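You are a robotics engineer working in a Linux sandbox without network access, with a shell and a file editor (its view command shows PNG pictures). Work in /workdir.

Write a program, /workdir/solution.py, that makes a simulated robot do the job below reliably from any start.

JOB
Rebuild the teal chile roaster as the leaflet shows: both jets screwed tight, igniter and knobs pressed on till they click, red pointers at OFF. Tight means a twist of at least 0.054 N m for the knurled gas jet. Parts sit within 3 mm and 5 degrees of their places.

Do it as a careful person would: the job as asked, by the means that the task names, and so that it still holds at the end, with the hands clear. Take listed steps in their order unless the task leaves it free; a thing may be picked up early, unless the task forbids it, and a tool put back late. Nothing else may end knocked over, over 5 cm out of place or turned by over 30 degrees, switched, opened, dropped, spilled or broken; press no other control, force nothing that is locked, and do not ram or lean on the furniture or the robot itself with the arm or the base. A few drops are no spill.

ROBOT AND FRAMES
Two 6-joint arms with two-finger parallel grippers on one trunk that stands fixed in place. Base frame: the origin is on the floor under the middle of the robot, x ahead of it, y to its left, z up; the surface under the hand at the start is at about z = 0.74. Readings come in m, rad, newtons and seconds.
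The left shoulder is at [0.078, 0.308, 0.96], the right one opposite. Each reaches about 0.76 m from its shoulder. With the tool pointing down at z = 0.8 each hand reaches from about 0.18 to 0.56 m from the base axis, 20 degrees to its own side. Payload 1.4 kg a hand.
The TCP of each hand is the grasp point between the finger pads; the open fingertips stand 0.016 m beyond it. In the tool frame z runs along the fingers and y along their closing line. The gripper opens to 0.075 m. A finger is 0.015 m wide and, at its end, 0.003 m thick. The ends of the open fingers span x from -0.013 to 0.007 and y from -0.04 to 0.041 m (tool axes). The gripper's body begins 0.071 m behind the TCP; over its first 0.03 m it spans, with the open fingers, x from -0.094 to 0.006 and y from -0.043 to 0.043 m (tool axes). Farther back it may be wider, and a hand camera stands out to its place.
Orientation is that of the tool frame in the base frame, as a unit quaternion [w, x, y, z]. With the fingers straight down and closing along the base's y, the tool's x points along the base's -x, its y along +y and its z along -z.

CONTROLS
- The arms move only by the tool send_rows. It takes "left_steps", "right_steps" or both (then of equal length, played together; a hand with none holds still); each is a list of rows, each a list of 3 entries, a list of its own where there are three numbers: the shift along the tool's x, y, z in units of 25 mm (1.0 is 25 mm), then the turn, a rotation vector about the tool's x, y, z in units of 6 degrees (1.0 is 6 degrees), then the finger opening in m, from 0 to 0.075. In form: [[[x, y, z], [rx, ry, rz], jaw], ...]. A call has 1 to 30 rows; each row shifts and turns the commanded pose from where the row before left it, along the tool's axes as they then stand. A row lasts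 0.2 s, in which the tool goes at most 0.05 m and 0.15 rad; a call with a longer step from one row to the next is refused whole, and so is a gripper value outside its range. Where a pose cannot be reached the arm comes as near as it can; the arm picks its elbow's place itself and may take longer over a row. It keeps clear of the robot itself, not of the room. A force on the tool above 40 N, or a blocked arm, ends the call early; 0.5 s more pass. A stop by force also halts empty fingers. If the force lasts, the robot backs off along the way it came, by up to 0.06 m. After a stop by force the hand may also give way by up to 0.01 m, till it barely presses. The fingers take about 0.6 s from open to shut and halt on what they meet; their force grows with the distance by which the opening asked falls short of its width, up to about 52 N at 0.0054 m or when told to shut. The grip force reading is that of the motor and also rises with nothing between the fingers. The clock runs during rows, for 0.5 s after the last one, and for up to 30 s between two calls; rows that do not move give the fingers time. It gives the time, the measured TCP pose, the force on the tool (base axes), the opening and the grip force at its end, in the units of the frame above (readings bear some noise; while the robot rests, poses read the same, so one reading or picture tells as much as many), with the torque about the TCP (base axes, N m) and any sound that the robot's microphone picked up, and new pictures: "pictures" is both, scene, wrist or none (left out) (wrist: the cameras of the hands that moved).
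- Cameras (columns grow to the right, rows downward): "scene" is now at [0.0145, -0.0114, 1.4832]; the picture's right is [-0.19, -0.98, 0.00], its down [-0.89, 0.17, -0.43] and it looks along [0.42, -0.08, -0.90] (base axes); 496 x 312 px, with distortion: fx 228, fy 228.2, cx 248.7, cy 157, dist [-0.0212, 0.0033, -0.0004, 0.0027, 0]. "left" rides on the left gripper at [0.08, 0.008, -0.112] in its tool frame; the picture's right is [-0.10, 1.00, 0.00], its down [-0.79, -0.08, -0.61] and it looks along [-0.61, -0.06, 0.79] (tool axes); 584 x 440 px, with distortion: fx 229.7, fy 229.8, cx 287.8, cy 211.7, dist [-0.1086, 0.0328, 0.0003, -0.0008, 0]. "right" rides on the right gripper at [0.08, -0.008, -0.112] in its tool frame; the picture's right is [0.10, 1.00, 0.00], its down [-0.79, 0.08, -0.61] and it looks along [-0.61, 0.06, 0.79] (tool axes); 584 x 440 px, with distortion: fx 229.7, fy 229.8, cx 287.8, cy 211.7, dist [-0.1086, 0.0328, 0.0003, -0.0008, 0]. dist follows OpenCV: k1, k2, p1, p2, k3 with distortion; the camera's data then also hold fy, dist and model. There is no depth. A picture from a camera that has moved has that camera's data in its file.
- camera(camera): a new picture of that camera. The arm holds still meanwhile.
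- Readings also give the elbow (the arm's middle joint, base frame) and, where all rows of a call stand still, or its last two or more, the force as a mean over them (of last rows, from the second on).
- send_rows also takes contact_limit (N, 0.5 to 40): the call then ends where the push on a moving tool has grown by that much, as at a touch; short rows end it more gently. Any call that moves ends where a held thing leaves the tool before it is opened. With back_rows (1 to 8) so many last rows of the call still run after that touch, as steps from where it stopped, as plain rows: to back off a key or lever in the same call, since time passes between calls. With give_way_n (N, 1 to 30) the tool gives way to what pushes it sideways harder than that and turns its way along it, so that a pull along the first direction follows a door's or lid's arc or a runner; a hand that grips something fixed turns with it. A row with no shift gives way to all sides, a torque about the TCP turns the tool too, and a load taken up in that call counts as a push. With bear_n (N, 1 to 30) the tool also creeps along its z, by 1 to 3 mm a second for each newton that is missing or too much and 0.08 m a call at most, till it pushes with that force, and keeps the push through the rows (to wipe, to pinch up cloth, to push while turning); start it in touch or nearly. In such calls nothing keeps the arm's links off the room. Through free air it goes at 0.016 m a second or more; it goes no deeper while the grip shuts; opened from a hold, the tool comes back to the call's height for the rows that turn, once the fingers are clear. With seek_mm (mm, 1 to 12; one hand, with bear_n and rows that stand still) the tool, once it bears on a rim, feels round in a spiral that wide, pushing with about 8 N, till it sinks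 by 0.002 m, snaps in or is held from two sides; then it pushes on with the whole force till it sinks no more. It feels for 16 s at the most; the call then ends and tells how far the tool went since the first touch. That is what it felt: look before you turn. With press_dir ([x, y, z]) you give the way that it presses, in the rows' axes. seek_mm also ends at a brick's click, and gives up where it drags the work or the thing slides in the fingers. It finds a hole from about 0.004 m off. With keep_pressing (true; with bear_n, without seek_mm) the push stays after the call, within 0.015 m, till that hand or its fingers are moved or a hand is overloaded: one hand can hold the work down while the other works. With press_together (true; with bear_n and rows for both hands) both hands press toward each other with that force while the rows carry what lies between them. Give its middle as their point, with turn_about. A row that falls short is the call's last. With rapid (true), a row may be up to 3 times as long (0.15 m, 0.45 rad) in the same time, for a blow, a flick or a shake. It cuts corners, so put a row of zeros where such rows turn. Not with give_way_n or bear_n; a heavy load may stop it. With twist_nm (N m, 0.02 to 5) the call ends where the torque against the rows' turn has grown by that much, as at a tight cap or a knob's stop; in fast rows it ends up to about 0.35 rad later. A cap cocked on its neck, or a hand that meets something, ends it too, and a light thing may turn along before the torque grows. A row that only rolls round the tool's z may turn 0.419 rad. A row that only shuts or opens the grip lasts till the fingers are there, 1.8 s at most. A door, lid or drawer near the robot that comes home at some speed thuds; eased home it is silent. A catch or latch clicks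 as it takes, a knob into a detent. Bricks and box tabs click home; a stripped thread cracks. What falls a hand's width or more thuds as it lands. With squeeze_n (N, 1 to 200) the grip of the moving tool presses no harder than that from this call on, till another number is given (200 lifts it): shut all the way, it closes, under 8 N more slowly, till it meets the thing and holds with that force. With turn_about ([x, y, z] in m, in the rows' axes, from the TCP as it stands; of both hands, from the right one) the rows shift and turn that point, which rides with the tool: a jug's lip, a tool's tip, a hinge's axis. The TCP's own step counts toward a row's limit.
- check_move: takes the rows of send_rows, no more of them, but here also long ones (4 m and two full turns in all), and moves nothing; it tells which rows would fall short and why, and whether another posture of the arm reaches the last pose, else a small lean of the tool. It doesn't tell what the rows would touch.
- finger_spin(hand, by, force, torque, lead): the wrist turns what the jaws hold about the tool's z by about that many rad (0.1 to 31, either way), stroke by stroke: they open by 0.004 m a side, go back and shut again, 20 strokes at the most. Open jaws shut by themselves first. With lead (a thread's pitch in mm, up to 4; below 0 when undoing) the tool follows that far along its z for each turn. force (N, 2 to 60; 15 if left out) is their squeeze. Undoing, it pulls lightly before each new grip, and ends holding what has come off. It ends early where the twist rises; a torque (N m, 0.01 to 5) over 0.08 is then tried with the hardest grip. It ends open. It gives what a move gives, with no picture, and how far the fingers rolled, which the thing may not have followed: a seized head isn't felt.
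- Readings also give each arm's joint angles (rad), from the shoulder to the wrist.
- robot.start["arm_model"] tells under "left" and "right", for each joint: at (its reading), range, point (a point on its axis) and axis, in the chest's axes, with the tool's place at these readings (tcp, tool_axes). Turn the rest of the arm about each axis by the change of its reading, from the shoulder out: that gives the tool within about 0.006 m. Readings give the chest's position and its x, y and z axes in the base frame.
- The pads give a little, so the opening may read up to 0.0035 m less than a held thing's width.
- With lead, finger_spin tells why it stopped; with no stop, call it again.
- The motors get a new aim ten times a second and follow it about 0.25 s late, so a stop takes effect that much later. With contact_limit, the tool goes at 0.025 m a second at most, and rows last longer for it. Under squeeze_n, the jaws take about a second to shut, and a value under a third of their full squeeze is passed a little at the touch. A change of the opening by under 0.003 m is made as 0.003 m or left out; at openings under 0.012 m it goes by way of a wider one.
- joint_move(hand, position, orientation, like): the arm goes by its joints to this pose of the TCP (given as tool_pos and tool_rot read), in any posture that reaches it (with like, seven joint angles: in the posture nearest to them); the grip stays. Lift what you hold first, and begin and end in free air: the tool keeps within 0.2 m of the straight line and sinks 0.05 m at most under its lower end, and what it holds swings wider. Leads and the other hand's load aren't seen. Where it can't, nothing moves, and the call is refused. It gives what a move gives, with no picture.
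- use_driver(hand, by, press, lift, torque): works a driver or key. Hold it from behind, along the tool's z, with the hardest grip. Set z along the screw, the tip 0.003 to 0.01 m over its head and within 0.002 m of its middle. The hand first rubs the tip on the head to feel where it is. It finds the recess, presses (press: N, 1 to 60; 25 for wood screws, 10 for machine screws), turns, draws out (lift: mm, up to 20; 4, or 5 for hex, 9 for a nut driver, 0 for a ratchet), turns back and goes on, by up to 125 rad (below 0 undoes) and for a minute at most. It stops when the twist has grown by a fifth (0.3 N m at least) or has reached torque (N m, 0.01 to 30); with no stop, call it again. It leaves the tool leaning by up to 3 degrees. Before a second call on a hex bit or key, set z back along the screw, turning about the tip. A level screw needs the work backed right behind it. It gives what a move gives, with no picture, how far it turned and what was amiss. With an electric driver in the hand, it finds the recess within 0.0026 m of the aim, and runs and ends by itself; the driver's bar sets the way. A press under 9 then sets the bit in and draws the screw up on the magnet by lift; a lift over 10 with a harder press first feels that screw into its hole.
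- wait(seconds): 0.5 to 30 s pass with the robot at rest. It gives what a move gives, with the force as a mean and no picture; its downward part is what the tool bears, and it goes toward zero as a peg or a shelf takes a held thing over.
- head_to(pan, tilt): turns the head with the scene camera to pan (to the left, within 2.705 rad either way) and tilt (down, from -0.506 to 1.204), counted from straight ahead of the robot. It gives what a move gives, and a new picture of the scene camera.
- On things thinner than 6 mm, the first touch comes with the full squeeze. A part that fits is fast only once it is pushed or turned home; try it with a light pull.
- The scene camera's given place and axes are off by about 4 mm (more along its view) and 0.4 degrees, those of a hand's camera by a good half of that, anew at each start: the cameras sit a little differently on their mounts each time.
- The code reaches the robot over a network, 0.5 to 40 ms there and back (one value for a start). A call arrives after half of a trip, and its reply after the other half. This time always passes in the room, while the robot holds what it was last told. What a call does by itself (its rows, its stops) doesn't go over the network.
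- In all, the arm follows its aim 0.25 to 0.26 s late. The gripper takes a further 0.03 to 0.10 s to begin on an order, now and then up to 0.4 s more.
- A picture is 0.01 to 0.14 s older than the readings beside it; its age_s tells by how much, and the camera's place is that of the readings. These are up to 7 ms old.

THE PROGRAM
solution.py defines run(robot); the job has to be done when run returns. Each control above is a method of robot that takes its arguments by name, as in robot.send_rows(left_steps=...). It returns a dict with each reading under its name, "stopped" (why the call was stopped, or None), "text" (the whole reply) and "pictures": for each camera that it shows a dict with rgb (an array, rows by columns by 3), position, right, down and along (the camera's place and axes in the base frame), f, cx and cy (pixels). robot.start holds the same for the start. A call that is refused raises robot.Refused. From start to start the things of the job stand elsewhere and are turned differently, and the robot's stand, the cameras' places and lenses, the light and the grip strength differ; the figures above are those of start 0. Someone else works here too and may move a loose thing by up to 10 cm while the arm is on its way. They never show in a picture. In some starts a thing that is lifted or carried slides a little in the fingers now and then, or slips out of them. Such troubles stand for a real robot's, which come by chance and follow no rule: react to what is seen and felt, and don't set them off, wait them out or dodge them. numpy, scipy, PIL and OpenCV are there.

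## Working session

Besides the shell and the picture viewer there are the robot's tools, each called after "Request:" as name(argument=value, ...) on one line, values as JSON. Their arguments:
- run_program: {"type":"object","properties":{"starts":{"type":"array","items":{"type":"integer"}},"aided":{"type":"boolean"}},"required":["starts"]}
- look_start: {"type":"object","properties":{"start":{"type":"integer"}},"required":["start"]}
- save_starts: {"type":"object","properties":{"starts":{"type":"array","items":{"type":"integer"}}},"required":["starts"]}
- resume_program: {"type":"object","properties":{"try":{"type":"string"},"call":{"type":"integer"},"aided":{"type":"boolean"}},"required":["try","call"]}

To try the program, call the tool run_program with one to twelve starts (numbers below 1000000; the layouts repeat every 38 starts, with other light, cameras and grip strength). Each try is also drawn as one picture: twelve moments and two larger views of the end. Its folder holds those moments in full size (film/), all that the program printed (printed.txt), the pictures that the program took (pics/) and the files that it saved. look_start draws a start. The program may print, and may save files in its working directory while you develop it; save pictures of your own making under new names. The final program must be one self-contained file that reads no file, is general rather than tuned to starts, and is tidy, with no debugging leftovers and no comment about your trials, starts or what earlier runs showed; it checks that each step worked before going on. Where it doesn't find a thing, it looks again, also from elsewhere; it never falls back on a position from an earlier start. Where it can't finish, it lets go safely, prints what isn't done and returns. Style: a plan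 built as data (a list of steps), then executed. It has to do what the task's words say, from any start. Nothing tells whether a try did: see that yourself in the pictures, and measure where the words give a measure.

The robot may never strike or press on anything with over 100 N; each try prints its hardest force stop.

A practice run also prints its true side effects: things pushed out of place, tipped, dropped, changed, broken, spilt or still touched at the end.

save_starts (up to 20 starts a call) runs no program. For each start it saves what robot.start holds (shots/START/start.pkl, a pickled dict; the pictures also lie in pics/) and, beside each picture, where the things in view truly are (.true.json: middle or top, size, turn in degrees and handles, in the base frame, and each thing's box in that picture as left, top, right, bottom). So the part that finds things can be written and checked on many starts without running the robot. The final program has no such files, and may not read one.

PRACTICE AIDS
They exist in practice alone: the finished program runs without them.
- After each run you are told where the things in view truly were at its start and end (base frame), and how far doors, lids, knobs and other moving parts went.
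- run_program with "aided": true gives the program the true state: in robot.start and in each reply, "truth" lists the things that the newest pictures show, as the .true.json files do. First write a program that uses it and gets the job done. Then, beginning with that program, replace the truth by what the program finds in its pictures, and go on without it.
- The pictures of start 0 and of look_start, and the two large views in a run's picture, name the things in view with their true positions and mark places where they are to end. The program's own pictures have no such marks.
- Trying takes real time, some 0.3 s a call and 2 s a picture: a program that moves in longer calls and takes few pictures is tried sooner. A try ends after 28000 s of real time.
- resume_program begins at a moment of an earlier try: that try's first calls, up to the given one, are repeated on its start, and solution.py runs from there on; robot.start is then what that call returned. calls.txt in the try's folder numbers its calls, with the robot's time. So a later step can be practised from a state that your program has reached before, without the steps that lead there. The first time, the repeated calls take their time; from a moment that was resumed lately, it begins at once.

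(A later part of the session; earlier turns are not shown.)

```bash
cd /workdir; cat src/54* src/60* src/70*
```

```text
# --------------------------------------------------------------- the parts
# A part's frame has its origin under its middle, as it sits on the roaster.

ROUND = 15    # a round part is taken to look the same after every turn of so many degrees
ALONG_X = frame(w=(0, np.pi / 2, 0))
LEANS = range(-20, 56, 5)
CLEAR = {BLACK: 0.3, RED: 0.1, WOOD: 0.22}    # the contrast at which a mark is taken to be seen


@dataclass(eq=False)
class Grip:
    poses: np.ndarray    # of the hand, in the part's frame
    width: float
    opening: int
    squeeze: int = 200
    risk: float = 0.0    # what it costs on top, if the hold is poor

    def fits(self, width):
        return abs(width - self.width) < 3.5


def pinches(point, yaws=(0,), leans=LEANS):
    return np.array([pinch(point, yaw, lean) for yaw in yaws for lean in leans])


def table_pinches(rest, places, yaws, leans, gap=1.7):
    """Grasps on a part that lies so, with the fingertips just off the table."""
    return inv(rest) @ np.vstack([pinches((x, y, gap), yaws, leans) for x, y in places])


def plate(corners):
    """A black piece that stands in the x-z plane."""
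    return Hull(BLACK, [(x, y, z) for x, z in corners for y in (-3.65, 3.65)])


def lying(radius, middle):
    return at(-middle, 0, radius) @ ALONG_X


def headings(rest, period, step):
    """The distinct attitudes of a part that rests so and, upright, has this symmetry."""
    return [at(0, 0, 0, yaw) @ rest for yaw in range(0, period if abs(rest[2, 2]) > 0.9 else 360, step)]


@dataclass(eq=False)
class Kind(Model):
    name: str
    shape: list
    grips: list
    lift: float                 # so far above its seat, it is clear of it
    count: int = 1
    weight: float = 0.0         # N
    symmetry: int = ROUND
    marks: int = 0              # so many of its last solids tell how it is turned
    play: float = 2.0           # so far off its seat, it still goes in
    rim: float = 5.0            # so far above its seat it rests if it does not
    aside: float = 0.0          # so far beside its seat, it stands out against what is behind it
    enough: float = 1.2         # how much outline and colour together prove it to be there
    rests: tuple = (np.eye(4),)    # the ways in which it lies on flat ground
    homes: tuple = ()           # its places in the stand
    spare_turns: tuple = ()     # turns at which a seat can hold it between two grasps

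    def __post_init__(self):
        super().__init__(self.name, self.shape)
        self.turns = np.array([at(0, 0, 0, yaw) for yaw in range(0, 360, self.symmetry)])
        self.surface = points_on(self.shape, 6)
        self.radius = int(norm(self.surface[:, :2]).max())
        self.lean = 2.5 + 150 / norm(self.surface).max()    # so aslant it may seem on its seat

    def best_turn(self, shot, pose):
        """The pose turned about the part's own axis to where its marks stand out, and whether they do."""
        poses = pose @ np.array([at(0, 0, 0, yaw) for yaw in np.arange(-0.5, 0.5, 1 / 180) * self.symmetry])
        contrast = np.zeros(len(poses))
        for mark in self.shape[len(self.shape) - self.marks:]:
            inside, around = (shot.sample(shot.bands, shot.project(carry(poses, points)))[..., mark.colour]
                              for points in (mark.core(), halo(mark)))
            contrast += np.maximum(0, inside.mean(1) - np.percentile(around, 80, axis=1)) / CLEAR[mark.colour]
        return (poses[contrast.argmax()], True) if contrast.max() > 1 else (pose, not self.marks)

    def rest_like(self, pose):
        """The way of lying that this pose comes close to, if any."""
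        return next((rest for rest in self.rests if rest[2, :3] @ pose[2, :3] > 0.87), None)

    def in_view(self, shot, pose, pixels=0):
        """Whether a picture shows most of the part, and at least so large."""
        points = carry(pose, self.surface)
        return (norm(pose[:3, 3] - shot.eye) < 420 and np.ptp(shot.project(points), axis=0).max() > pixels
                and shot.sees(points, self.shape).mean() > 0.62)


@dataclass(eq=False)
class Part:
    kind: Kind
    pose: np.ndarray


UPRIGHT, ROLLED, FALLEN = np.eye(4), lying(7.3, 6), lying(6, 19)
FLAT = [at(0, 38 * sign, 3.65) @ frame(w=(sign * np.pi / 2, 0, 0)) for sign in (1, -1)]
JET = Kind(
    "gas jet", [Tube(BRASS, 7.6, -0.5, 11.5), Tube(BRASS, 3.1, 11.5, 15.8)],
    [Grip(pinches((0, 0, 3.5)), 13.7, 25, 25),
     Grip(table_pinches(ROLLED, [(0, 0)], (0, 180), range(-30, 56, 5), 3.5), 13.7, 25, 25, risk=20)],
    lift=9, count=2, play=1.5, rests=[UPRIGHT, ROLLED], homes=[at(x, 110, 22) for x in (-23, 23)])
IGNITER = Kind(
    "igniter", [Tube(WHITE, 6.3, 10, 29), Tube(WHITE, 2.9, 29, 31.5), Tube(BRASS, 2.7, 0, 10)],
    [Grip(table_pinches(FALLEN, [(-3, y) for y in (-2, 0, 2)], (75, 90, 105, 255, 270, 285), (0, 20, 40)),
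          31.5, 42, 25),
     Grip(table_pinches(FALLEN, [(x, 0) for x in (-5, 0, 6)], (0, 180), range(-30, 56, 5)), 10.6, 19, 40),
     Grip(pinches((0, 0, 14), leans=range(-45, 56, 5)), 10.6, 26, 40)],
    lift=12, play=1.5, rim=7, aside=24, rests=[UPRIGHT, FALLEN], homes=[at(0, 60, 13)])
BURNER = Kind(
    "burner body", [Tube(METAL, 56.6, 18, 24), Tube(METAL, 49.9, 0, 18), Tube(METAL, 35, 24, 28, 31),
                    Tube(METAL, 14.5, 24, 37), Tube(METAL, 9.5, 37, 43),
                    *(Tube(BLACK, 3.1, 24, 24.3, pose=at(0, y, 0)) for y in (22, -22))],
    [Grip(pinches((0, 0, 26), range(0, 180, 10)), 28.6, 44),
     Grip(pinches((0, 0, 38.5), range(0, 180, 10), range(60, 80, 4)), 18.5, 36)], lift=20, weight=2.3, symmetry=180, marks=2)
LARGE_RING = Kind(
    "large flame ring", [Tube(BRASS, 56.6, -0.5, 13.5, 37.2)],
    [Grip(pinches((0, 46.6, 5.5), (0, 180)), 19.2, 34)], lift=10, weight=4.0)
LARGE_COVER = Kind(
    "large flame cover", [Tube(BLACK, 60, 7.6, 9.8, 30), Tube(BLACK, 35, 0, 7.6, 32)],
    [Grip(pinches((0, 45, 3), (0, 180)), 30.2, 44)], lift=10, weight=2.5)
SMALL_RING = Kind(
    "small flame ring", [Tube(BRASS, 19.1, 0.4, 15.1, 12.3)],
    [Grip(pinches((0, 0, 4)), 35.8, 46)], lift=12, weight=0.8, rim=6)
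SMALL_COVER = Kind(
    "small flame cover", [Tube(BLACK, 22, 8, 12.6), Tube(BLACK, 9.5, 0, 8)],
    [Grip(pinches((0, 0, 3)), 42.6, 56)], lift=11, weight=0.8, rim=6, aside=85)
SUPPORT = Kind(
    "pan support", [plate([(-11.5, 0), (11.5, 0), (11.5, 69.5), (-11.5, 69.5)]),
                    plate([(11.5, 48), (20.5, 58), (20.5, 69.5), (11.5, 69.5)]),
                    plate([(20.5, 58), (50, 64), (50, 69.5), (20.5, 69.5)]),
                    plate([(-11.5, 69.5), (-4, 69.5), (-4, 77), (-11.5, 77)])],
    [Grip(pinches((0, 0, 24), leans=range(-30, 46, 5)), 7.6, 24),
     Grip(np.vstack([table_pinches(rest, [(0, 0)], (90, 270), range(-30, 56, 5)) for rest in FLAT]),
          23, 36, risk=20)],
    lift=20, count=4, weight=0.6, symmetry=360, play=1.8, rim=16, rests=FLAT,
    homes=[at(0, y, 6) for y in (11, -29, -69, -109)], spare_turns=(0, 180))
KNOB = Kind(
    "gas knob", [Tube(WHITE, 19.8, 0, 13.5), box(WHITE, (-17.7, 17.7), (-5.5, 5.5), (13.5, 27.5)),
                 box(RED, (2.5, 15.5), (-1.5, 1.5), (27.5, 27.8))],
    [Grip(pinches((0, 0, 4), range(0, 360, 15)), 38.6, 54), Grip(pinches((0, 0, 16), (0, 180)), 10.9, 28)],
    lift=18, count=2, weight=0.3, symmetry=360, marks=1, rim=14)
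SCREEN = Kind(
    "roasting screen", [Tube(METAL, 100, 0, 7, 93), Tube(WOOD, 9.3, 112, 171, pose=at(0, 0, 26) @ ALONG_X)],
    [Grip(np.array([hand_pose((123, 0, 26), yaw, lean, side) @ at(0, 0, -abs(side) / 11) for yaw in (0, 180)
                    for lean in range(-10, 31, 10) for side in range(-45, 46, 9)]), 19.0, 35)],
    lift=9, weight=2.3, symmetry=360, marks=1, enough=1.42, spare_turns=(90, 180, 270))
KINDS = (SCREEN, LARGE_COVER, LARGE_RING, BURNER, SUPPORT, SMALL_COVER, KNOB, SMALL_RING, IGNITER, JET)


# ------------------------------------------------------------- calibration

LANDMARKS = (ROASTER, BOARD, STAND)


class Calibration:
    """A Kalman filter over the errors of both arms' readings and the landmarks' places.

    An arm's errors are joint offsets, a shift of its base, a shift and a turn of
    its tool, and a local rest that fades as the arm moves on."""

    LOCAL = np.r_[0.9, 0.9, 0.9, np.radians([0.4, 0.4, 0.2])]
    ARM = np.r_[np.radians([0.5, 0.5, 0.7, 3.5, 2.2, 2.8]), 4, 4, 5, 2, 2, 4, [0.007] * 3, LOCAL]
    STATES = dict(zip(("left", "right", *LANDMARKS), np.split(np.arange(51), (21, 42, 45, 48))))

    def __init__(self):
        self.state, self.covariance, self.last_q = np.zeros(51), np.zeros((51, 51)), {}
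        for side in SHOULDER:
            # In the usual working posture, the base's shift makes up for the offsets.
            factors = np.eye(21)
            factors[6:9, :6] = -forward(side, np.array([0, -0.9, 1.2, 1.27, 0, 0]))[1][:3]
            factors *= self.ARM
            self.covariance[np.ix_(*[self.STATES[side]] * 2)] = factors @ factors.T

    def place(self, landmark):
        x, y, yaw = self.state[self.STATES[landmark]]
        return at(x, y, landmark.level, np.degrees(yaw))

    def put(self, landmark, pose, shift, turn):
        """Start again from this pose of a landmark, good to so many mm and degrees."""
        states = self.STATES[landmark]
        self.state[states] = *pose[:2, 3], np.radians(yaw_of(pose))
        self.covariance[states, :] = self.covariance[:, states] = 0
        self.doubt(landmark, shift, turn)

    def doubt(self, landmark, shift, turn):
        states = self.STATES[landmark]
        self.covariance[states, states] += np.array([shift, shift, np.radians(turn)]) ** 2

    def errors(self, side):
        offsets, shift, tool, local = np.split(self.state[self.STATES[side]], (6, 9, 15))
        return offsets, frame(tool[:3], tool[3:]), local + np.r_[shift, 0, 0, 0]

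    def pose(self, side, q):
        """Where the hand truly is at these readings of the joints."""
        offsets, tool, rest = self.errors(side)
        return nudge(forward(side, q + offsets)[0] @ tool, rest)

    def angles(self, side, poses, least_bend):
        offsets, tool, rest = self.errors(side)
        return inverse(side, nudge(poses, -rest) @ inv(tool), least_bend) - offsets

    def moved_to(self, side, q):
        """Let the local error fade. A nearly straight arm's readings count for little."""
        keep = np.exp(-norm(q - self.last_q.get(side, q + 9)) / 0.5)
        local = self.STATES[side][-6:]
        self.state[local] *= keep
        self.covariance[local, :] *= keep
        self.covariance[:, local] *= keep
        size = self.LOCAL * (1 + np.array([8, 8, 8, 2, 2, 2]) * ramp(q[2], 0.85, 0.25) ** 2)
        self.covariance[local, local] += (1 - keep ** 2) * size ** 2
        self.last_q[side] = q

    def sensitivity(self, side, q, point, landmark=None):
        """How the twist by which a thing at this point seems off depends on the state."""
        T, J = forward(side, q + self.errors(side)[0])
        lever = np.eye(6)
        lever[:3, 3:] = np.cross(np.eye(3), point - T[:3, 3]).T
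        H = np.zeros((6, 51))
        H[:, self.STATES[side]] = -lever @ np.hstack(
            [J, np.eye(6, 3), np.kron(np.eye(2), T[:3, :3]), np.eye(6)])
        if landmark:
            H[[0, 1, 5], self.STATES[landmark]] = 1
        return H

    def spread(self, H):
        return H @ self.covariance @ H.T + spread(0.3, 0.3, 0.1, 0.1)

    def update(self, H, seen, information):
        """Take in the twist by which a landmark seemed off its expected pose."""
        noise = inv(information + 1e-3 * inv(self.spread(H))) + spread(0.1, 0.1, 0.03, 0.03)
        gain = self.covariance @ H.T @ inv(H @ self.covariance @ H.T + noise)
        self.state += gain @ seen
        self.covariance -= gain @ H @ self.covariance
        self.covariance = (self.covariance + self.covariance.T) / 2


# ------------------------------------------------------------------ an arm

TRAVEL_HEIGHT = 845.0    # nothing of the hand or its load goes lower between two places
EASY_BEND = 0.85         # an elbow that is bent less reads badly and may stall
TRUNK = (170, 860)       # the hand is kept ahead of this x or above this z
DITHER = np.outer([1, -0.85, 0.7, -0.55, 0.4, -0.25, 0.1, 0], [12, 16, -16, 16, 16, 16]) / 1000


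class Arm:
    """Moves one arm between true poses, through its joint angles."""

    def __init__(self, robot, side, calibration):
        self.robot, self.side, self.calibration = robot, side, calibration
        self.take(robot.start)
        self.mount = inv(forward(side, self.q)[0]) @ camera_pose(robot.start["pictures"][side])
        self.lens_shift = np.zeros(3)
        self.command = self.q     # the joint angles last asked for
        self.bias = np.zeros(6)   # by how much they lead the readings at rest
        self.jaw = 75.0           # the opening asked for
        self.load = None          # the part in the hand
        self.hold = None          # the grip that holds it
        self.held = np.eye(4)     # its pose in the tool frame
        self.weight = 0.0         # how much of it the arm bears
        self.adrift = False       # whether rows fell short, which leaves the command unknown
        self.clicks = 0
        self.failures = []        # poses of the hand that did not work

    def take(self, reply):
        read = frame(1000 * np.array(reply[self.side + "_tool_pos"]))
        w, x, y, z = reply[self.side + "_tool_rot"]
        read[:3, :3] = Rotation.from_quat([x, y, z, w]).as_matrix()
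        self.reply, self.q = reply, inverse(self.side, read)
        self.width = 1000 * reply[self.side + "_width"]

    @property
    def pose(self):
        return self.calibration.pose(self.side, self.q)

    def heading(self, point):
        return np.degrees(np.arctan2(*(point - SHOULDER[self.side])[1::-1]))

    def angles(self, poses, least_bend=LOW[2]):
        return self.calibration.angles(self.side, poses, least_bend)

    def strain(self, poses):
        """A cost for each pose that grows near the arm's limits and is infinite beyond them."""
        q = self.angles(poses, 0.0)
        margin = np.minimum(q - LOW, HIGH - q).min(-1)
        bend = np.minimum(q[..., 2], inverse(self.side, poses)[..., 2])
        room = (carry(poses, HAND_CORNERS)[..., ::2] - TRUNK).max(-1).min(-1)
        cost = (100 * np.maximum(0, 1.05 - bend) ** 2 + 300 * np.maximum(0, 0.22 - margin) ** 2
                + 0.1 * np.maximum(0, 25 - room) ** 2 + 20 * np.maximum(0, -2.0 - q[..., 1]))
        return np.where((margin > 0.03) & (bend > LOW[2]) & (room > 5), cost, np.inf)

    def aim(self, pose, force=(0, 0, 0), least_bend=LOW[2]):
        """The joint angles to ask for, for the hand to carry its load at a pose and push so."""
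        q = np.clip(self.angles(pose, least_bend), LOW, HIGH)
        lift = np.array([0, 0, self.weight])
        wrench = np.r_[lift + force, np.cross(pose[:3, :3] @ self.held[:3, 3], lift)]
        return q + self.bias + forward(self.side, q)[1].T @ wrench / STIFFNESS

    def play(self, path, **options):
        """Send one row for each set of joint angles."""
        path = np.clip(path, LOW - 0.03, HIGH + 0.01)
        for piece in np.split(path, range(30, len(path), 30)):
            poses = np.array([forward(self.side, q)[0] for q in (self.command, *piece)])
            steps = inv(poses[:-1]) @ poses[1:]
            turns = Rotation.from_matrix(steps[:, :3, :3]).as_rotvec(degrees=True)
            rows = [[shift.tolist(), turn.tolist(), self.jaw / 1000]
                    for shift, turn in zip(steps[:, :3, 3] / 25, turns / 6)]
            self.take(self.robot.send_rows(**{self.side + "_steps": rows}, **options))
            self.command = self.q if self.reply["stopped"] else piece[-1]
            self.clicks += any(sound in self.reply["text"] for sound in ("snap", "click"))
            self.adrift |= "out of reach" in self.reply["text"]
            if why := self.reply["stopped"]:
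                raise (Blocked if "blocked" in why else Trouble)(f"the {self.side} arm stopped: {why}")
        if self.adrift:
            self.anchor()

    def anchor(self):
        """Command the pose where the hand is."""
        position, orientation, like = (self.reply[f"{self.side}_{name}"]
                                       for name in ("tool_pos", "tool_rot", "joint angles"))
        self.command = self.q
        with suppress(self.robot.Refused):
            self.take(self.robot.joint_move(hand=self.side, position=position, orientation=orientation, like=like))
            self.adrift = False

    def paced(self, path, pace):
        """Rows through these joint angles at up to so many mm a row, easing in and out."""
        path = np.array([self.command, *path])
        poses = [forward(self.side, q)[0] for q in path]
        steps = np.array([twist(b, a) for a, b in zip(poses, poses[1:])])
        costs = np.max([norm(steps[:, :3]), 320 * norm(steps[:, 3:]),
                        250 * abs(np.diff(path, axis=0)).max(1)], 0) / pace
        marks = np.r_[0, np.cumsum(costs + 1e-6)]
        count = int(np.ceil(marks[-1])) + 2
        speeds = np.minimum(1, np.minimum(np.arange(count), np.arange(count)[::-1]) * 0.4 + 0.3)
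        times = np.cumsum(speeds) / speeds.sum() * marks[-1]
        return np.transpose([np.interp(times, marks, joint) for joint in path.T])

    def follow(self, path, pace=40.0):
        self.play(self.paced(path, pace))

    def straight(self, start, end):
        """Joint angles along a line. Where it rises, the elbow is not stretched further."""
        lower = min(start, end, key=lambda pose: pose[2, 3])
        upright = norm(twist(end, start)[:2]) < 3
        least_bend = min(EASY_BEND, self.angles(lower)[2] - 0.15) if upright else 0
        step = twist(end, start)
        count = int(max(norm(step[:3]) / 15, norm(step[3:]) / 0.06)) + 1
        return [self.aim(nudge(start, step * k / count), least_bend=max(LOW[2], least_bend))
                for k in range(1, count + 1)]

    def line(self, pose, pace=25.0):
        self.follow(self.straight(self.pose, pose), pace)

    def outline(self):
        """Points on the hand and its load, in the tool frame. The load may turn between the pads."""
        load = [carry(pivoted(self.held, angle), self.load.kind.surface) for angle in (-25, 0, 25) if self.load]
        return np.vstack([*hand_points(round(self.width)), *load])

    def airspace(self):
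        """A shape over the wrist and forearm, which the other hand has to keep out of."""
        elbow = 1000 * np.array(self.reply[self.side + "_elbow"])
        corners = np.vstack([carry(self.pose, HAND_BODY[1].corners), circle(elbow, 40, 30)[:, :3]])
        return [Hull(FINGER, np.vstack([corners, corners + (0, 0, 500)]))]

    def travel(self, pose, relief):
        """Go straight up, across above everything on the way, and straight down to the pose."""
        points, floor = self.outline(), TRAVEL_HEIGHT

        def aloft(T):
            return raised(T, max(0, floor - carry(T, points)[:, 2].min()))

        def eased(T):
            return self.calibration.pose(self.side, self.angles(aloft(T), EASY_BEND))

        for floor in np.arange(floor, 1000, 12):
            q0, q1 = self.angles(eased(self.pose)), self.angles(eased(pose))
            across = np.array([eased(self.calibration.pose(self.side, q))
                               for q in np.linspace(q0, q1, int(abs(q1 - q0).max() / 0.05) + 2)])
            if relief.clearance(across, points, 22).min() > 20:
                break
        self.follow(self.straight(self.pose, aloft(self.pose)) + [self.aim(T) for T in across]
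                    + self.straight(aloft(pose), pose))

    def shake(self, q, size=1.0):
        """Ask for these joint angles, and shake the joints' friction off."""
        lead = self.paced([q], 20)[:-1] if abs(q - self.command).max() > 0.025 else []
        self.play([*lead, *q + size * DITHER])

    def settle(self, pose, within=0.6, tries=4, point=(0, 0, 0)):
        """Correct until a point of the hand is in place."""
        for k in range(tries):
            self.shake(self.aim(pose))
            lag = np.clip(self.angles(pose), LOW, HIGH) - self.q
            self.bias = np.clip(self.bias + (0.5 if k else 0.8) * lag, -0.08, 0.08)
            error = carry(pose, point) - carry(self.pose, point)
            if norm(error[:2]) < within and abs(error[2]) < 2 * within:
                break

    def relax(self):
        """Stop pushing and carrying, so that the arm does not spring when it lets go."""
        self.weight = 0.0
        self.follow([self.q + self.bias], 20)

    def grip(self, opening, **options):
        self.jaw = float(np.clip(opening, 0, 75))
        self.play([self.command], **options)

    def shoot(self, bodies):
        picture = self.robot.camera(camera=self.side)["pictures"][self.side]
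        self.q = inverse(self.side, camera_pose(picture) @ inv(self.mount))
        self.calibration.moved_to(self.side, self.q)
        shot = Shot(picture, None)
        self.locate(shot, bodies)
        return shot

    def locate(self, shot, bodies):
        """Give a shot the camera's pose and the bodies in view, as they are known by now."""
        hand = self.pose
        shot.pose = hand @ frame(self.lens_shift) @ self.mount
        shot.bodies = [(hand_shape(round(self.width)), hand), *bodies]

    def spread_at(self, point):
        """The covariance with which the camera tells the pose of a thing at this point."""
        return self.calibration.spread(self.calibration.sensitivity(self.side, self.q, point))
```

```bash
cd /workdir; cat src/80* src/82*
```

```text
# --------------------------------------------------------------- the bench

TABLE_PLACES = grid((490, 0), (330, 570), 3).reshape(-1, 3)
ARMS_APART = 145.0    # the robot keeps the middles of its arms about so far from each other
VIEW_ATTITUDES = np.array([hand_pose((0, 0, 0), yaw, lean) @ at(0, 0, 0, roll)
                           for yaw in range(-75, 76, 25) for lean in range(0, 61, 5)
                           for roll in range(-90, 91, 30)])


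class Bench:
    """Both arms, and what their cameras have told about the things on the table."""

    def __init__(self, robot):
        self.robot, self.calibration = robot, Calibration()
        self.arms = [Arm(robot, side, self.calibration) for side in SHOULDER]
        self.loose = []     # parts that lie about
        self.fitted = []    # steps whose parts sit on their seats
        self.rejected = []  # steps whose parts were found to sit badly, once for each time
        self.last_place = {}    # where each kind of part was last known to be
        self.surveyed = False    # whether the roaster has been looked for since it was last seen

    @property
    def roaster(self):
        return self.calibration.place(ROASTER)

    @property
    def carrier(self):
        """The arm that holds a part, if any does."""
        return next((arm for arm in self.arms if arm.load), None)

    def fixtures(self, without=None):
        return ([(landmark.shape, self.calibration.place(landmark)) for landmark in LANDMARKS]
                + [(step.kind.shape, self.roaster @ step.seat) for step in self.fitted
                   if step is not without])

    def bodies(self, without=None):
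        poses = {part: part.pose for part in self.loose}
        poses.update({arm.load: arm.pose @ arm.held for arm in self.arms if arm.load})
        return self.fixtures(without) + [(part.kind.shape, pose) for part, pose in poses.items()
                                         if part is not without]

    def around(self, arm, without=None):
        """What lies in an arm's view or way. That includes the other hand while it holds something."""
        return self.bodies(without) + self.busy_hand(self.other(arm))

    def busy_hand(self, arm):
        return [(hand_shape(round(arm.width)), arm.pose), (CAMERA_BODY, arm.pose)] if arm.load else []

    def relief(self, without=None, arm=None):
        bodies = self.around(arm, arm.load) if arm else self.bodies(without)
        if arm and self.other(arm).load:
            bodies.append((self.other(arm).airspace(), np.eye(4)))
        return Relief([*bodies, (KEEP_OUT, self.calibration.place(BOARD))])

    def free_seats(self, kind):
        return [self.roaster @ step.seat for step in PLAN
                if step.kind is kind and step not in self.fitted]

    def homes(self, kind):
        return [self.calibration.place(STAND) @ home for home in kind.homes]

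    def other(self, arm):
        return self.arms[arm is self.arms[0]]

    def nearer_arm(self, point):
        return min(self.arms, key=lambda arm: norm(point - SHOULDER[arm.side]))

    # Moving the cameras

    def park(self, arm):
        sign = np.sign(SHOULDER[arm.side][1])
        pose = hand_pose((250, 450 * sign, 960), 40 * sign, 10)
        if norm(arm.pose[:3, 3] - pose[:3, 3]) > 60:
            arm.travel(pose, self.relief(arm=arm))

    def move(self, arm, pose):
        """Bring an arm to a pose. The other one makes way, unless it holds something to be seen."""
        if not self.other(arm).load:
            self.park(self.other(arm))
        arm.travel(pose, self.relief(arm=arm))

    def viewpoint(self, arm, point, distance, direction):
        """A pose from which the hand camera sees a point past the fingers, about so."""
        other, attitudes = self.other(arm), at(0, 0, 0, arm.heading(point)) @ VIEW_ATTITUDES
        sights = attitudes[:, :3, :3] @ (-0.27, 0, 0.96)
        slant = np.degrees(np.arccos(np.clip(sights @ direction / norm(direction), -1, 1)))
        slant += 60 * (cast(self.busy_hand(other), point, -sights)[1] == FINGER)
        relief, points, options = self.relief(arm=arm), arm.outline(), []
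        for back in range(0, 121, 30):
            poses = attitudes.copy()
            poses[:, :3, 3] = point - (distance + back) * sights - poses[:, :3, :3] @ arm.mount[:3, 3]
            cost = slant + 0.15 * back + 3 * arm.strain(poses) + 3 * norm(arm.angles(poses) - arm.q)
            if other.load:
                gap = norm(skeleton(arm.side, poses)[:, :, None] - skeleton(other.side, other.pose)).min((1, 2))
                cost[gap < ARMS_APART] = np.inf
            cost[relief.clearance(poses, points, 22) < 20] = np.inf
            options.append((cost.min(), poses[cost.argmin()]))
        cost, pose = min(options, key=lambda option: option[0])
        if cost == np.inf:
            raise Unseen("no view of the place can be reached")
        return pose

    def look(self, arm, point, distance, direction=(0, 0, -1)):
        if not arm.load:
            arm.jaw = 75.0
        self.move(arm, self.viewpoint(arm, point, distance, np.array(direction)))
        arm.play([arm.command])
        return self.shoot(arm)

    def shoot(self, arm):
        """Take a picture and correct the calibration by the landmarks in it."""
        shot = arm.shoot(self.around(arm))
        shot.landmarks = [landmark for landmark in LANDMARKS if self.sight(arm, shot, landmark)]
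        self.surveyed &= ROASTER not in shot.landmarks
        return shot

    # Landmarks

    def sight(self, arm, shot, landmark, reach=0):
        """Measure a landmark where it is expected, or up to so far from there."""
        calibration = self.calibration
        calibration.doubt(landmark, 0.15, 0.04)
        expected = calibration.place(landmark)
        H = calibration.sensitivity(arm.side, arm.q, expected[:3, 3], landmark)
        doubt = calibration.spread(H)
        try:
            fits = [fit_edges(shot, landmark, expected, 4 * doubt, (6, 4, 2, 2))]
            if fits[0].score < 0.65:
                fits += [fit_edges(shot, landmark, expected, 4 * doubt, (16, 12, 8, 6, 4, 2, 2))]
            if reach and fits[-1].score < 0.55:
                fits += [fit_edges(shot, landmark, guess, 4 * doubt + spread(10, 1, 0.2, 3),
                                   (10, 8, 6, 4, 3, 2, 2))
                         for guess in landmark.candidates(shot, expected, reach, reach / 10,
                                                          range(-9, 10, 3), 5)]
        except Unseen:
            return False
        fit = max(fits, key=lambda fit: fit.score)
        seen = twist(fit.pose, expected)
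        surprise = seen @ inv(doubt) @ seen
        note("sight " + landmark.name, shot, landmark, fit, seen, surprise)
        if fit.count < 60 or fit.score < np.interp(surprise, (8, 15, 30, 31), (0.32, 0.42, 0.42, 0.55)):
            return False
        if surprise > 30:
            calibration.doubt(landmark, norm(seen[:2]), abs(np.degrees(seen[5])))
        calibration.update(H, seen, fit.information / (4 if landmark is ROASTER else 16))
        arm.locate(shot, self.around(arm))
        return True

    def survey_roaster(self, arm):
        for distance, direction in ((240, (0, 0, -1)), (320, (0, 0, -1)), (220, (1, 0, -2))):
            shot = self.look(arm, carry(self.roaster, (-30, 0, 0)), distance, direction)
            if ROASTER in shot.landmarks or self.sight(arm, shot, ROASTER, 55):
                self.surveyed = True
                return
        self.find_landmarks()
        raise Trouble("the roaster was not where it had been")

    def find_landmarks(self):
        """Find the roaster, the board and the stand with the head's camera."""
        for arm in self.arms:
            self.park(arm)
        missing = list(LANDMARKS)
        for pan, tilt in ((0, 0.95), (0.35, 0.85), (-0.35, 0.85)):
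            picture = self.robot.head_to(pan=pan, tilt=tilt)["pictures"]["scene"]
            shot = Shot(picture, camera_pose(picture))
            for landmark in list(missing):
                fit = overview(shot, landmark)
                note("overview " + landmark.name, shot, landmark, fit)
                if fit.score > 0.35:
                    self.calibration.put(landmark, fit.pose, 8, 1.5)
                    missing.remove(landmark)
            if not missing:
                return
        raise Trouble(f"the {missing[0].name} is not in sight")

    def place_lens(self, arm):
        """Measure where the hand camera sits, by its own fingers over the bare table."""
        sign = np.sign(SHOULDER[arm.side][1])
        for y in (300, 360, 240):
            self.move(arm, hand_pose((260, y * sign, 910), -90 * sign))
            shot, hand = arm.shoot([]), arm.pose
            fit = fit_edges(shot, Fingers(arm.width), hand, spread(3, 3, 0.01, 0.01), (10, 6, 4, 2, 2))
            note("fingers", shot, None, fit, (inv(fit.pose) @ hand)[:3, 3])
            if fit.score > 0.55:
                arm.lens_shift += (inv(fit.pose) @ hand)[:3, 3]
                return
        raise Trouble(f"the {arm.side} fingers can't be made out")

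    # Parts

    def rest(self, kind, pose):
        """The pose in which a part would lie about here, and whether it would lie level."""
        seats = [seat for seat in self.free_seats(kind) if abs(seat[2, 3] - pose[2, 3]) < 3]
        for home in self.homes(kind) + seats:
            if norm(home[:2, 3] - pose[:2, 3]) < 6 and pose[2, 2] > 0.98:
                return at(*pose[:2, 3], home[2, 3], yaw_of(pose)), True
        if (rest := kind.rest_like(pose)) is not None:
            ground, placed, under = Relief(self.fixtures()), pose @ inv(rest), carry(rest, kind.surface)
            high = ground.height(carry(placed, under[under[:, 2] < 2])).max()
            borne = ground.height(circle(placed[:3, 3], 4, 3)).min() > high - 1
            if borne and abs(high - placed[2, 3]) < 5 and tilt_of(placed) < kind.lean + 2:
                return at(*placed[:2, 3], high, yaw_of(placed)) @ rest, True
        return pose, False

    def examine(self, arm, shot, kind, pose):
        """Fit a part to a picture, starting from about this pose."""
        def fit(pose, reaches, aslant):
            pose, level = (pose, False) if aslant else self.rest(kind, pose)
            doubt = spread(6, 0.5, 0.5, 8) if level else spread(6, 5, 8, 8)
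            return fit_edges(shot, kind, pose, doubt + arm.spread_at(pose[:3, 3]), reaches)

        def turned_fit(pose, aslant):
            return fit(kind.best_turn(shot, fit(pose, (9, 6, 4, 3, 2), aslant).pose)[0], (3, 2, 2), aslant)

        first = turned_fit(pose, False)
        if 0.25 < first.score < 0.6 and (second := turned_fit(first.pose, True)).score > first.score + 0.15:
            return second
        return first

    def remeasure(self, arm, shot, part):
        """Fit a known part anew, or forget it if the picture does not show it there."""
        fit = best_nearby(lambda pose: self.examine(arm, shot, part.kind, pose), part.pose)
        note("again " + part.kind.name, shot, part.kind, fit)
        if fit.score > (0.3 if norm((fit.pose - part.pose)[:3, 3]) < 4 else 0.45):
            part.pose = self.rest(part.kind, fit.pose)[0]
        else:
            self.forget(part)
        return fit

    def forget(self, part):
        self.loose.remove(part)
        self.last_place[part.kind] = part.pose[:3, 3]

    def missing(self, kind):
        there = self.loose + self.fitted + [arm.load for arm in self.arms if arm.load]
        return kind.count - sum(thing.kind is kind for thing in there)

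    def take_stock(self, arm, shot):
        """Measure the known parts in a picture anew, and look for those that are missing."""
        shot.blank(self.fixtures())
        for part in [part for part in self.loose if part.kind.in_view(shot, part.pose, 20)]:
            self.remeasure(arm, shot, part)
        arm.locate(shot, self.bodies())
        shot.blank(self.bodies())
        for kind in KINDS:
            seats = [seat @ at(0, 0, 0, turn) for seat in self.free_seats(kind) for turn in kind.spare_turns]
            self.admit(arm, shot, kind, self.homes(kind) + seats)
            if self.missing(kind):
                places = self.open_places(shot)
                self.admit(arm, shot, kind, [guess for rest in kind.rests for guess in
                                             kind.guesses(shot, headings(rest, ROUND, 15), places, 4)])

    def open_places(self, shot):
        """Places in a picture where no known part lies."""
        places = TABLE_PLACES.copy()
        places[:, 2] = Relief(self.fixtures()).height(places)
        places = places[(self.relief().height(places) == places[:, 2]) & (norm(places - shot.eye) < 420)]
        return places[shot.inside(shot.project(places))]

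    def admit(self, arm, shot, kind, guesses):
        """Take on the missing parts that a picture shows near these guesses, the clearest first."""
        def evidence(fit):
            return fit.score + kind.likeness(shot, fit.pose)[0]

        fits = [self.examine(arm, shot, kind, kind.best_turn(shot, guess)[0]) for guess in guesses
                if self.missing(kind) and kind.in_view(shot, guess)]
        for fit in sorted(fits, key=evidence, reverse=True):
            note("stock " + kind.name, shot, kind, fit, evidence(fit))
            new = all(norm((part.pose - fit.pose)[:3, 3]) > 10 for part in self.loose if part.kind is kind)
            clear = fit.score > 0.45 and evidence(fit) > kind.enough and kind.best_turn(shot, fit.pose)[1]
            if new and clear and self.missing(kind):
                self.loose.append(Part(kind, self.rest(kind, fit.pose)[0]))
                arm.locate(shot, self.bodies())
                shot.blank([(kind.shape, fit.pose)])

    def survey_parts(self):
        for landmark, x in ((STAND, -20), (STAND, 160), (BOARD, -110), (BOARD, 70)):
            point = carry(self.calibration.place(landmark), (x, 0, 10))
            arm = self.nearer_arm(point)
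            self.take_stock(arm, self.look(arm, point, 260))

    def search(self, kind):
        """The loose parts of a kind. If none is known, look over the table, nearest places first."""
        near = self.last_place.get(kind, self.roaster[:3, 3])
        points = grid((460, 0), (220, 420), (220, 210)).reshape(-1, 3) + (0, 0, TABLE + 20)
        points = [near, *sorted(points, key=lambda point: norm(point - near))]
        while not (parts := [part for part in self.loose if part.kind is kind]):
            if not points:
                raise Trouble(f"no {kind.name} is to be found")
            arm = self.nearer_arm(points[0])
            self.take_stock(arm, self.look(arm, points.pop(0), 260))
        return parts

    def inspect(self, arm, kind, pose):
        """Measure a part on the roaster from two sides. Gives its pose there, if it was seen."""
        doubt, seen = spread(3, 3, 4, 5), False
        for side in (-1, 1):
            middle = carry(self.roaster @ pose, kind.surface.mean(0))
            shot = self.look(arm, middle, 150 + kind.radius, (0.3, 0.8 * side, -1))
            guess = self.roaster @ pose
            fit = best_nearby(lambda start: fit_edges(shot, kind, guess, doubt, (8, 5, 3, 2, 2), start), guess)
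            note("inspect " + kind.name, shot, kind, fit)
            if fit.score > 0.4:
                pose, seen = inv(self.roaster) @ fit.pose, True
                doubt = inv(inv(doubt) + fit.information / 4) + spread(0.4, 0.4, 0.4, 0.4)
        return pose if seen else None


def best_nearby(fit_from, pose):
    """The fit from a pose or, if that one is poor, from a little to the side if that is better."""
    fit = fit_from(pose)
    if fit.score > 0.7:
        return fit
    others = [fit_from(at(*shift, 0) @ pose) for shift in ((5, 0), (-5, 0), (0, 5), (0, -5))]
    return max([fit, *others], key=lambda other: other.score + 0.05 * (other is fit))


def overview(shot, landmark):
    """The best fit of a landmark anywhere in a picture of the whole table."""
    fits = [Fit(None, 0.0, 0, None)]
    for yaw in (0, 180) if landmark is ROASTER else (0,):
        middle = at(520, 0, landmark.level, yaw)
        for rough in landmark.candidates(shot, middle, (200, 420), 12, (-5, 5), 2):
            fits += [fit_edges(shot, landmark, guess, spread(10, 2, 0.5, 5), (6, 4, 3, 2, 2))
                     for guess in landmark.candidates(shot, rough, 16, 4, range(-15, 16, 3), 1)]
    return max(fits, key=lambda fit: fit.score)


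# ----------------------------------------------------- planning the grasps

EXTRA_MOVE = 25.0    # the cost of setting a part down once more
CRAMPED, HOPELESS = 80.0, 200.0


def hand_costs(arm, poses, opening, relief):
    """What it costs to bring the open hand down to each of these poses."""
    lean = np.degrees(np.arccos(np.clip(-poses[..., 2, 2], -1, 1)))
    gaze = np.degrees(np.arccos(np.clip(poses[..., 2, :3] @ (0.54, 0, -0.84), -1, 1)))
    cost = (arm.strain(poses) + 0.5 * np.minimum(arm.strain(drawn_back(poses, 25)), 100)
            + 0.15 * lean + 0.3 * np.maximum(0, gaze - 80))
    for pose in arm.failures:
        cost += np.interp(norm(carry(poses, HAND_CORNERS) - carry(pose, HAND_CORNERS)).max(-1), (20, 45), (30, 0))
    near = (cost < np.inf) & (lean < 74)
    tips, rest = hand_points(opening)
    for points, margin, room, price in ((tips, 1, 1.5, 100), (tips, 2, 0, 2), (tips, 4, 0, 0.5),
                                        (rest, 4, 3, 30), (rest, 9, 15, 0.5)):
        lack = np.maximum(0, room - relief.clearance(poses[near], points, margin))
        cost[near] += price * np.minimum(lack, 10)
    return np.where(near, cost, np.inf)


class Route:
    """The cheapest way of a part to its seat, if need be with a new grasp on the way."""

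    def __init__(self, bench, part, step):
        self.part, self.kind, self.arm = part, part.kind, bench.carrier
        self.relief = bench.relief(without=part)
        self.ways = list(itertools.product(bench.arms, self.kind.grips))
        self.stations = [bench.roaster @ step.seat]
        self.solve()
        if self.cost > EXTRA_MOVE + 10:
            self.stations += self.spare_seats(bench) + self.spare_places(bench)
            self.solve()

    def spare_seats(self, bench):
        others = [other.pose for other in bench.loose if other is not self.part]
        return [seat @ at(0, 0, 0, turn) for seat in bench.free_seats(self.kind)
                if all(norm((seat - pose)[:3, 3]) > 20 for pose in others)
                for turn in self.kind.spare_turns]

    def spare_places(self, bench):
        """Poses on bare table near the robot."""
        radius, rest = self.kind.radius, self.kind.rest_like(self.part.pose)
        places = grid((380, 0), (160, 420), 20).reshape(-1, 3) + (0, 0, TABLE)
        places = places[(self.relief.height(places, radius + 25) == TABLE) & (places[:, 0] > 180 + radius)]
        if len(places) == 0 or rest is None:
            return []
        crowding = sum(self.relief.height(places, radius + more) > TABLE for more in (50, 80))
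        merit = -abs(places[:, 0] - 300) - abs(abs(places[:, 1]) - 200) / 2 - 60 * crowding
        return [frame(places[k]) @ attitude for k in best_apart(places, merit, 120, 5)
                for attitude in headings(rest, self.kind.symmetry, 30)]

    def costs(self, arm, grip, pose, grasps, relief):
        """Rows for the part's equal turns, and columns for the grasps."""
        return grip.risk + hand_costs(arm, pose @ self.kind.turns[:, None] @ grasps, grip.opening, relief)

    def solve(self):
        """Find what it costs to go on from each station, and from that the best next move."""
        tables = [np.array([self.costs(arm, grip, station, grip.poses, self.relief).min(0)
                            for station in self.stations]) for arm, grip in self.ways]
        onward = np.r_[0, np.full(len(self.stations) - 1, np.inf)]
        for _ in range(4):
            after = [(1.5 * table + onward[:, None]).min(0) for table in tables]
            again = np.min([(table + then).min(1) for table, then in zip(tables, after)], 0)
            onward = np.minimum(onward, again + EXTRA_MOVE)
        if self.arm and self.arm.load:
            self.choose_station(onward)
        else:
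            self.choose_grasp(after)

    def choose_grasp(self, after):
        options = []
        for (arm, grip), then in zip(self.ways, after):
            cost = self.costs(arm, grip, self.part.pose, grip.poses, self.relief) + then
            turn, grasp = np.unravel_index(cost.argmin(), cost.shape)
            options.append((cost.min(), arm, grip, self.kind.turns[turn] @ grip.poses[grasp]))
        self.cost, self.arm, self.grip, self.grasp = min(options, key=lambda option: option[0])

    def choose_station(self, onward):
        """Where to set the part down as it now sits in the hand, and at which of its equal turns."""
        cost = np.array([self.costs(self.arm, self.arm.hold, station, inv(self.arm.held)[None], self.relief)
                         for station in self.stations])[..., 0] * 1.5 + onward[:, None]
        station, turn = np.unravel_index(cost.argmin(), cost.shape)
        self.cost, self.final = cost.min(), station == 0
        self.station = self.stations[station] @ self.kind.turns[turn]


RAKE = Grip(np.array([at(-gap, 0, 7) @ frame(w=(0, np.radians(tilt), 0)) @ pinch((9, 0, 0), yaw, lean)
                      for gap in (3, 5, 7) for tilt in (0, 10) for yaw in (90, 270) for lean in (-15, 0, 15, 30)]),
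            0, 18)


def plan_rake(bench, part):
    """Cost, arm, first pose and pull of the best way to roll a lying part to where it can be taken."""
    kind, relief, options = part.kind, bench.relief(without=part), []
    middle = carry(part.pose, kind.shape[0].core().mean(0))
    ground = at(*middle[:2], middle[2] - kind.radius, yaw_of(part.pose @ inv(ALONG_X)))
    for arm, heading in itertools.product(bench.arms, (60, 75, 90, 105, 120, 240, 255, 270, 285, 300)):
        way = (ground @ at(0, 0, 0, heading))[:3, 0]
        starts = np.vstack([ground @ at(x, 0, 0, heading) @ RAKE.poses for x in (-6, 0, 6)])
        lead = np.tile(carry(RAKE.poses, PADS[:3, 3][None])[:, 0, 0], 3)
        first = hand_costs(arm, starts, RAKE.opening, relief) + 3 * lead + 0.1 * abs(heading % 180 - 90)
        worst = 0
        for length in (8, 13, 20, 30, 42) if first.min() < 2 * HOPELESS else ():
            pull = frame(length * way)
            worst = np.maximum(worst, hand_costs(arm, pull @ starts, RAKE.opening, relief))
            cost = first + worst + min(
                hand_costs(arm, pull @ part.pose @ grip.poses, grip.opening, relief).min() for grip in kind.grips)
            options.append((cost.min() - 0.1 * length, arm, starts[cost.argmin()], pull))
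    return min(options, key=lambda option: option[0], default=(np.inf, None, None, None))
```

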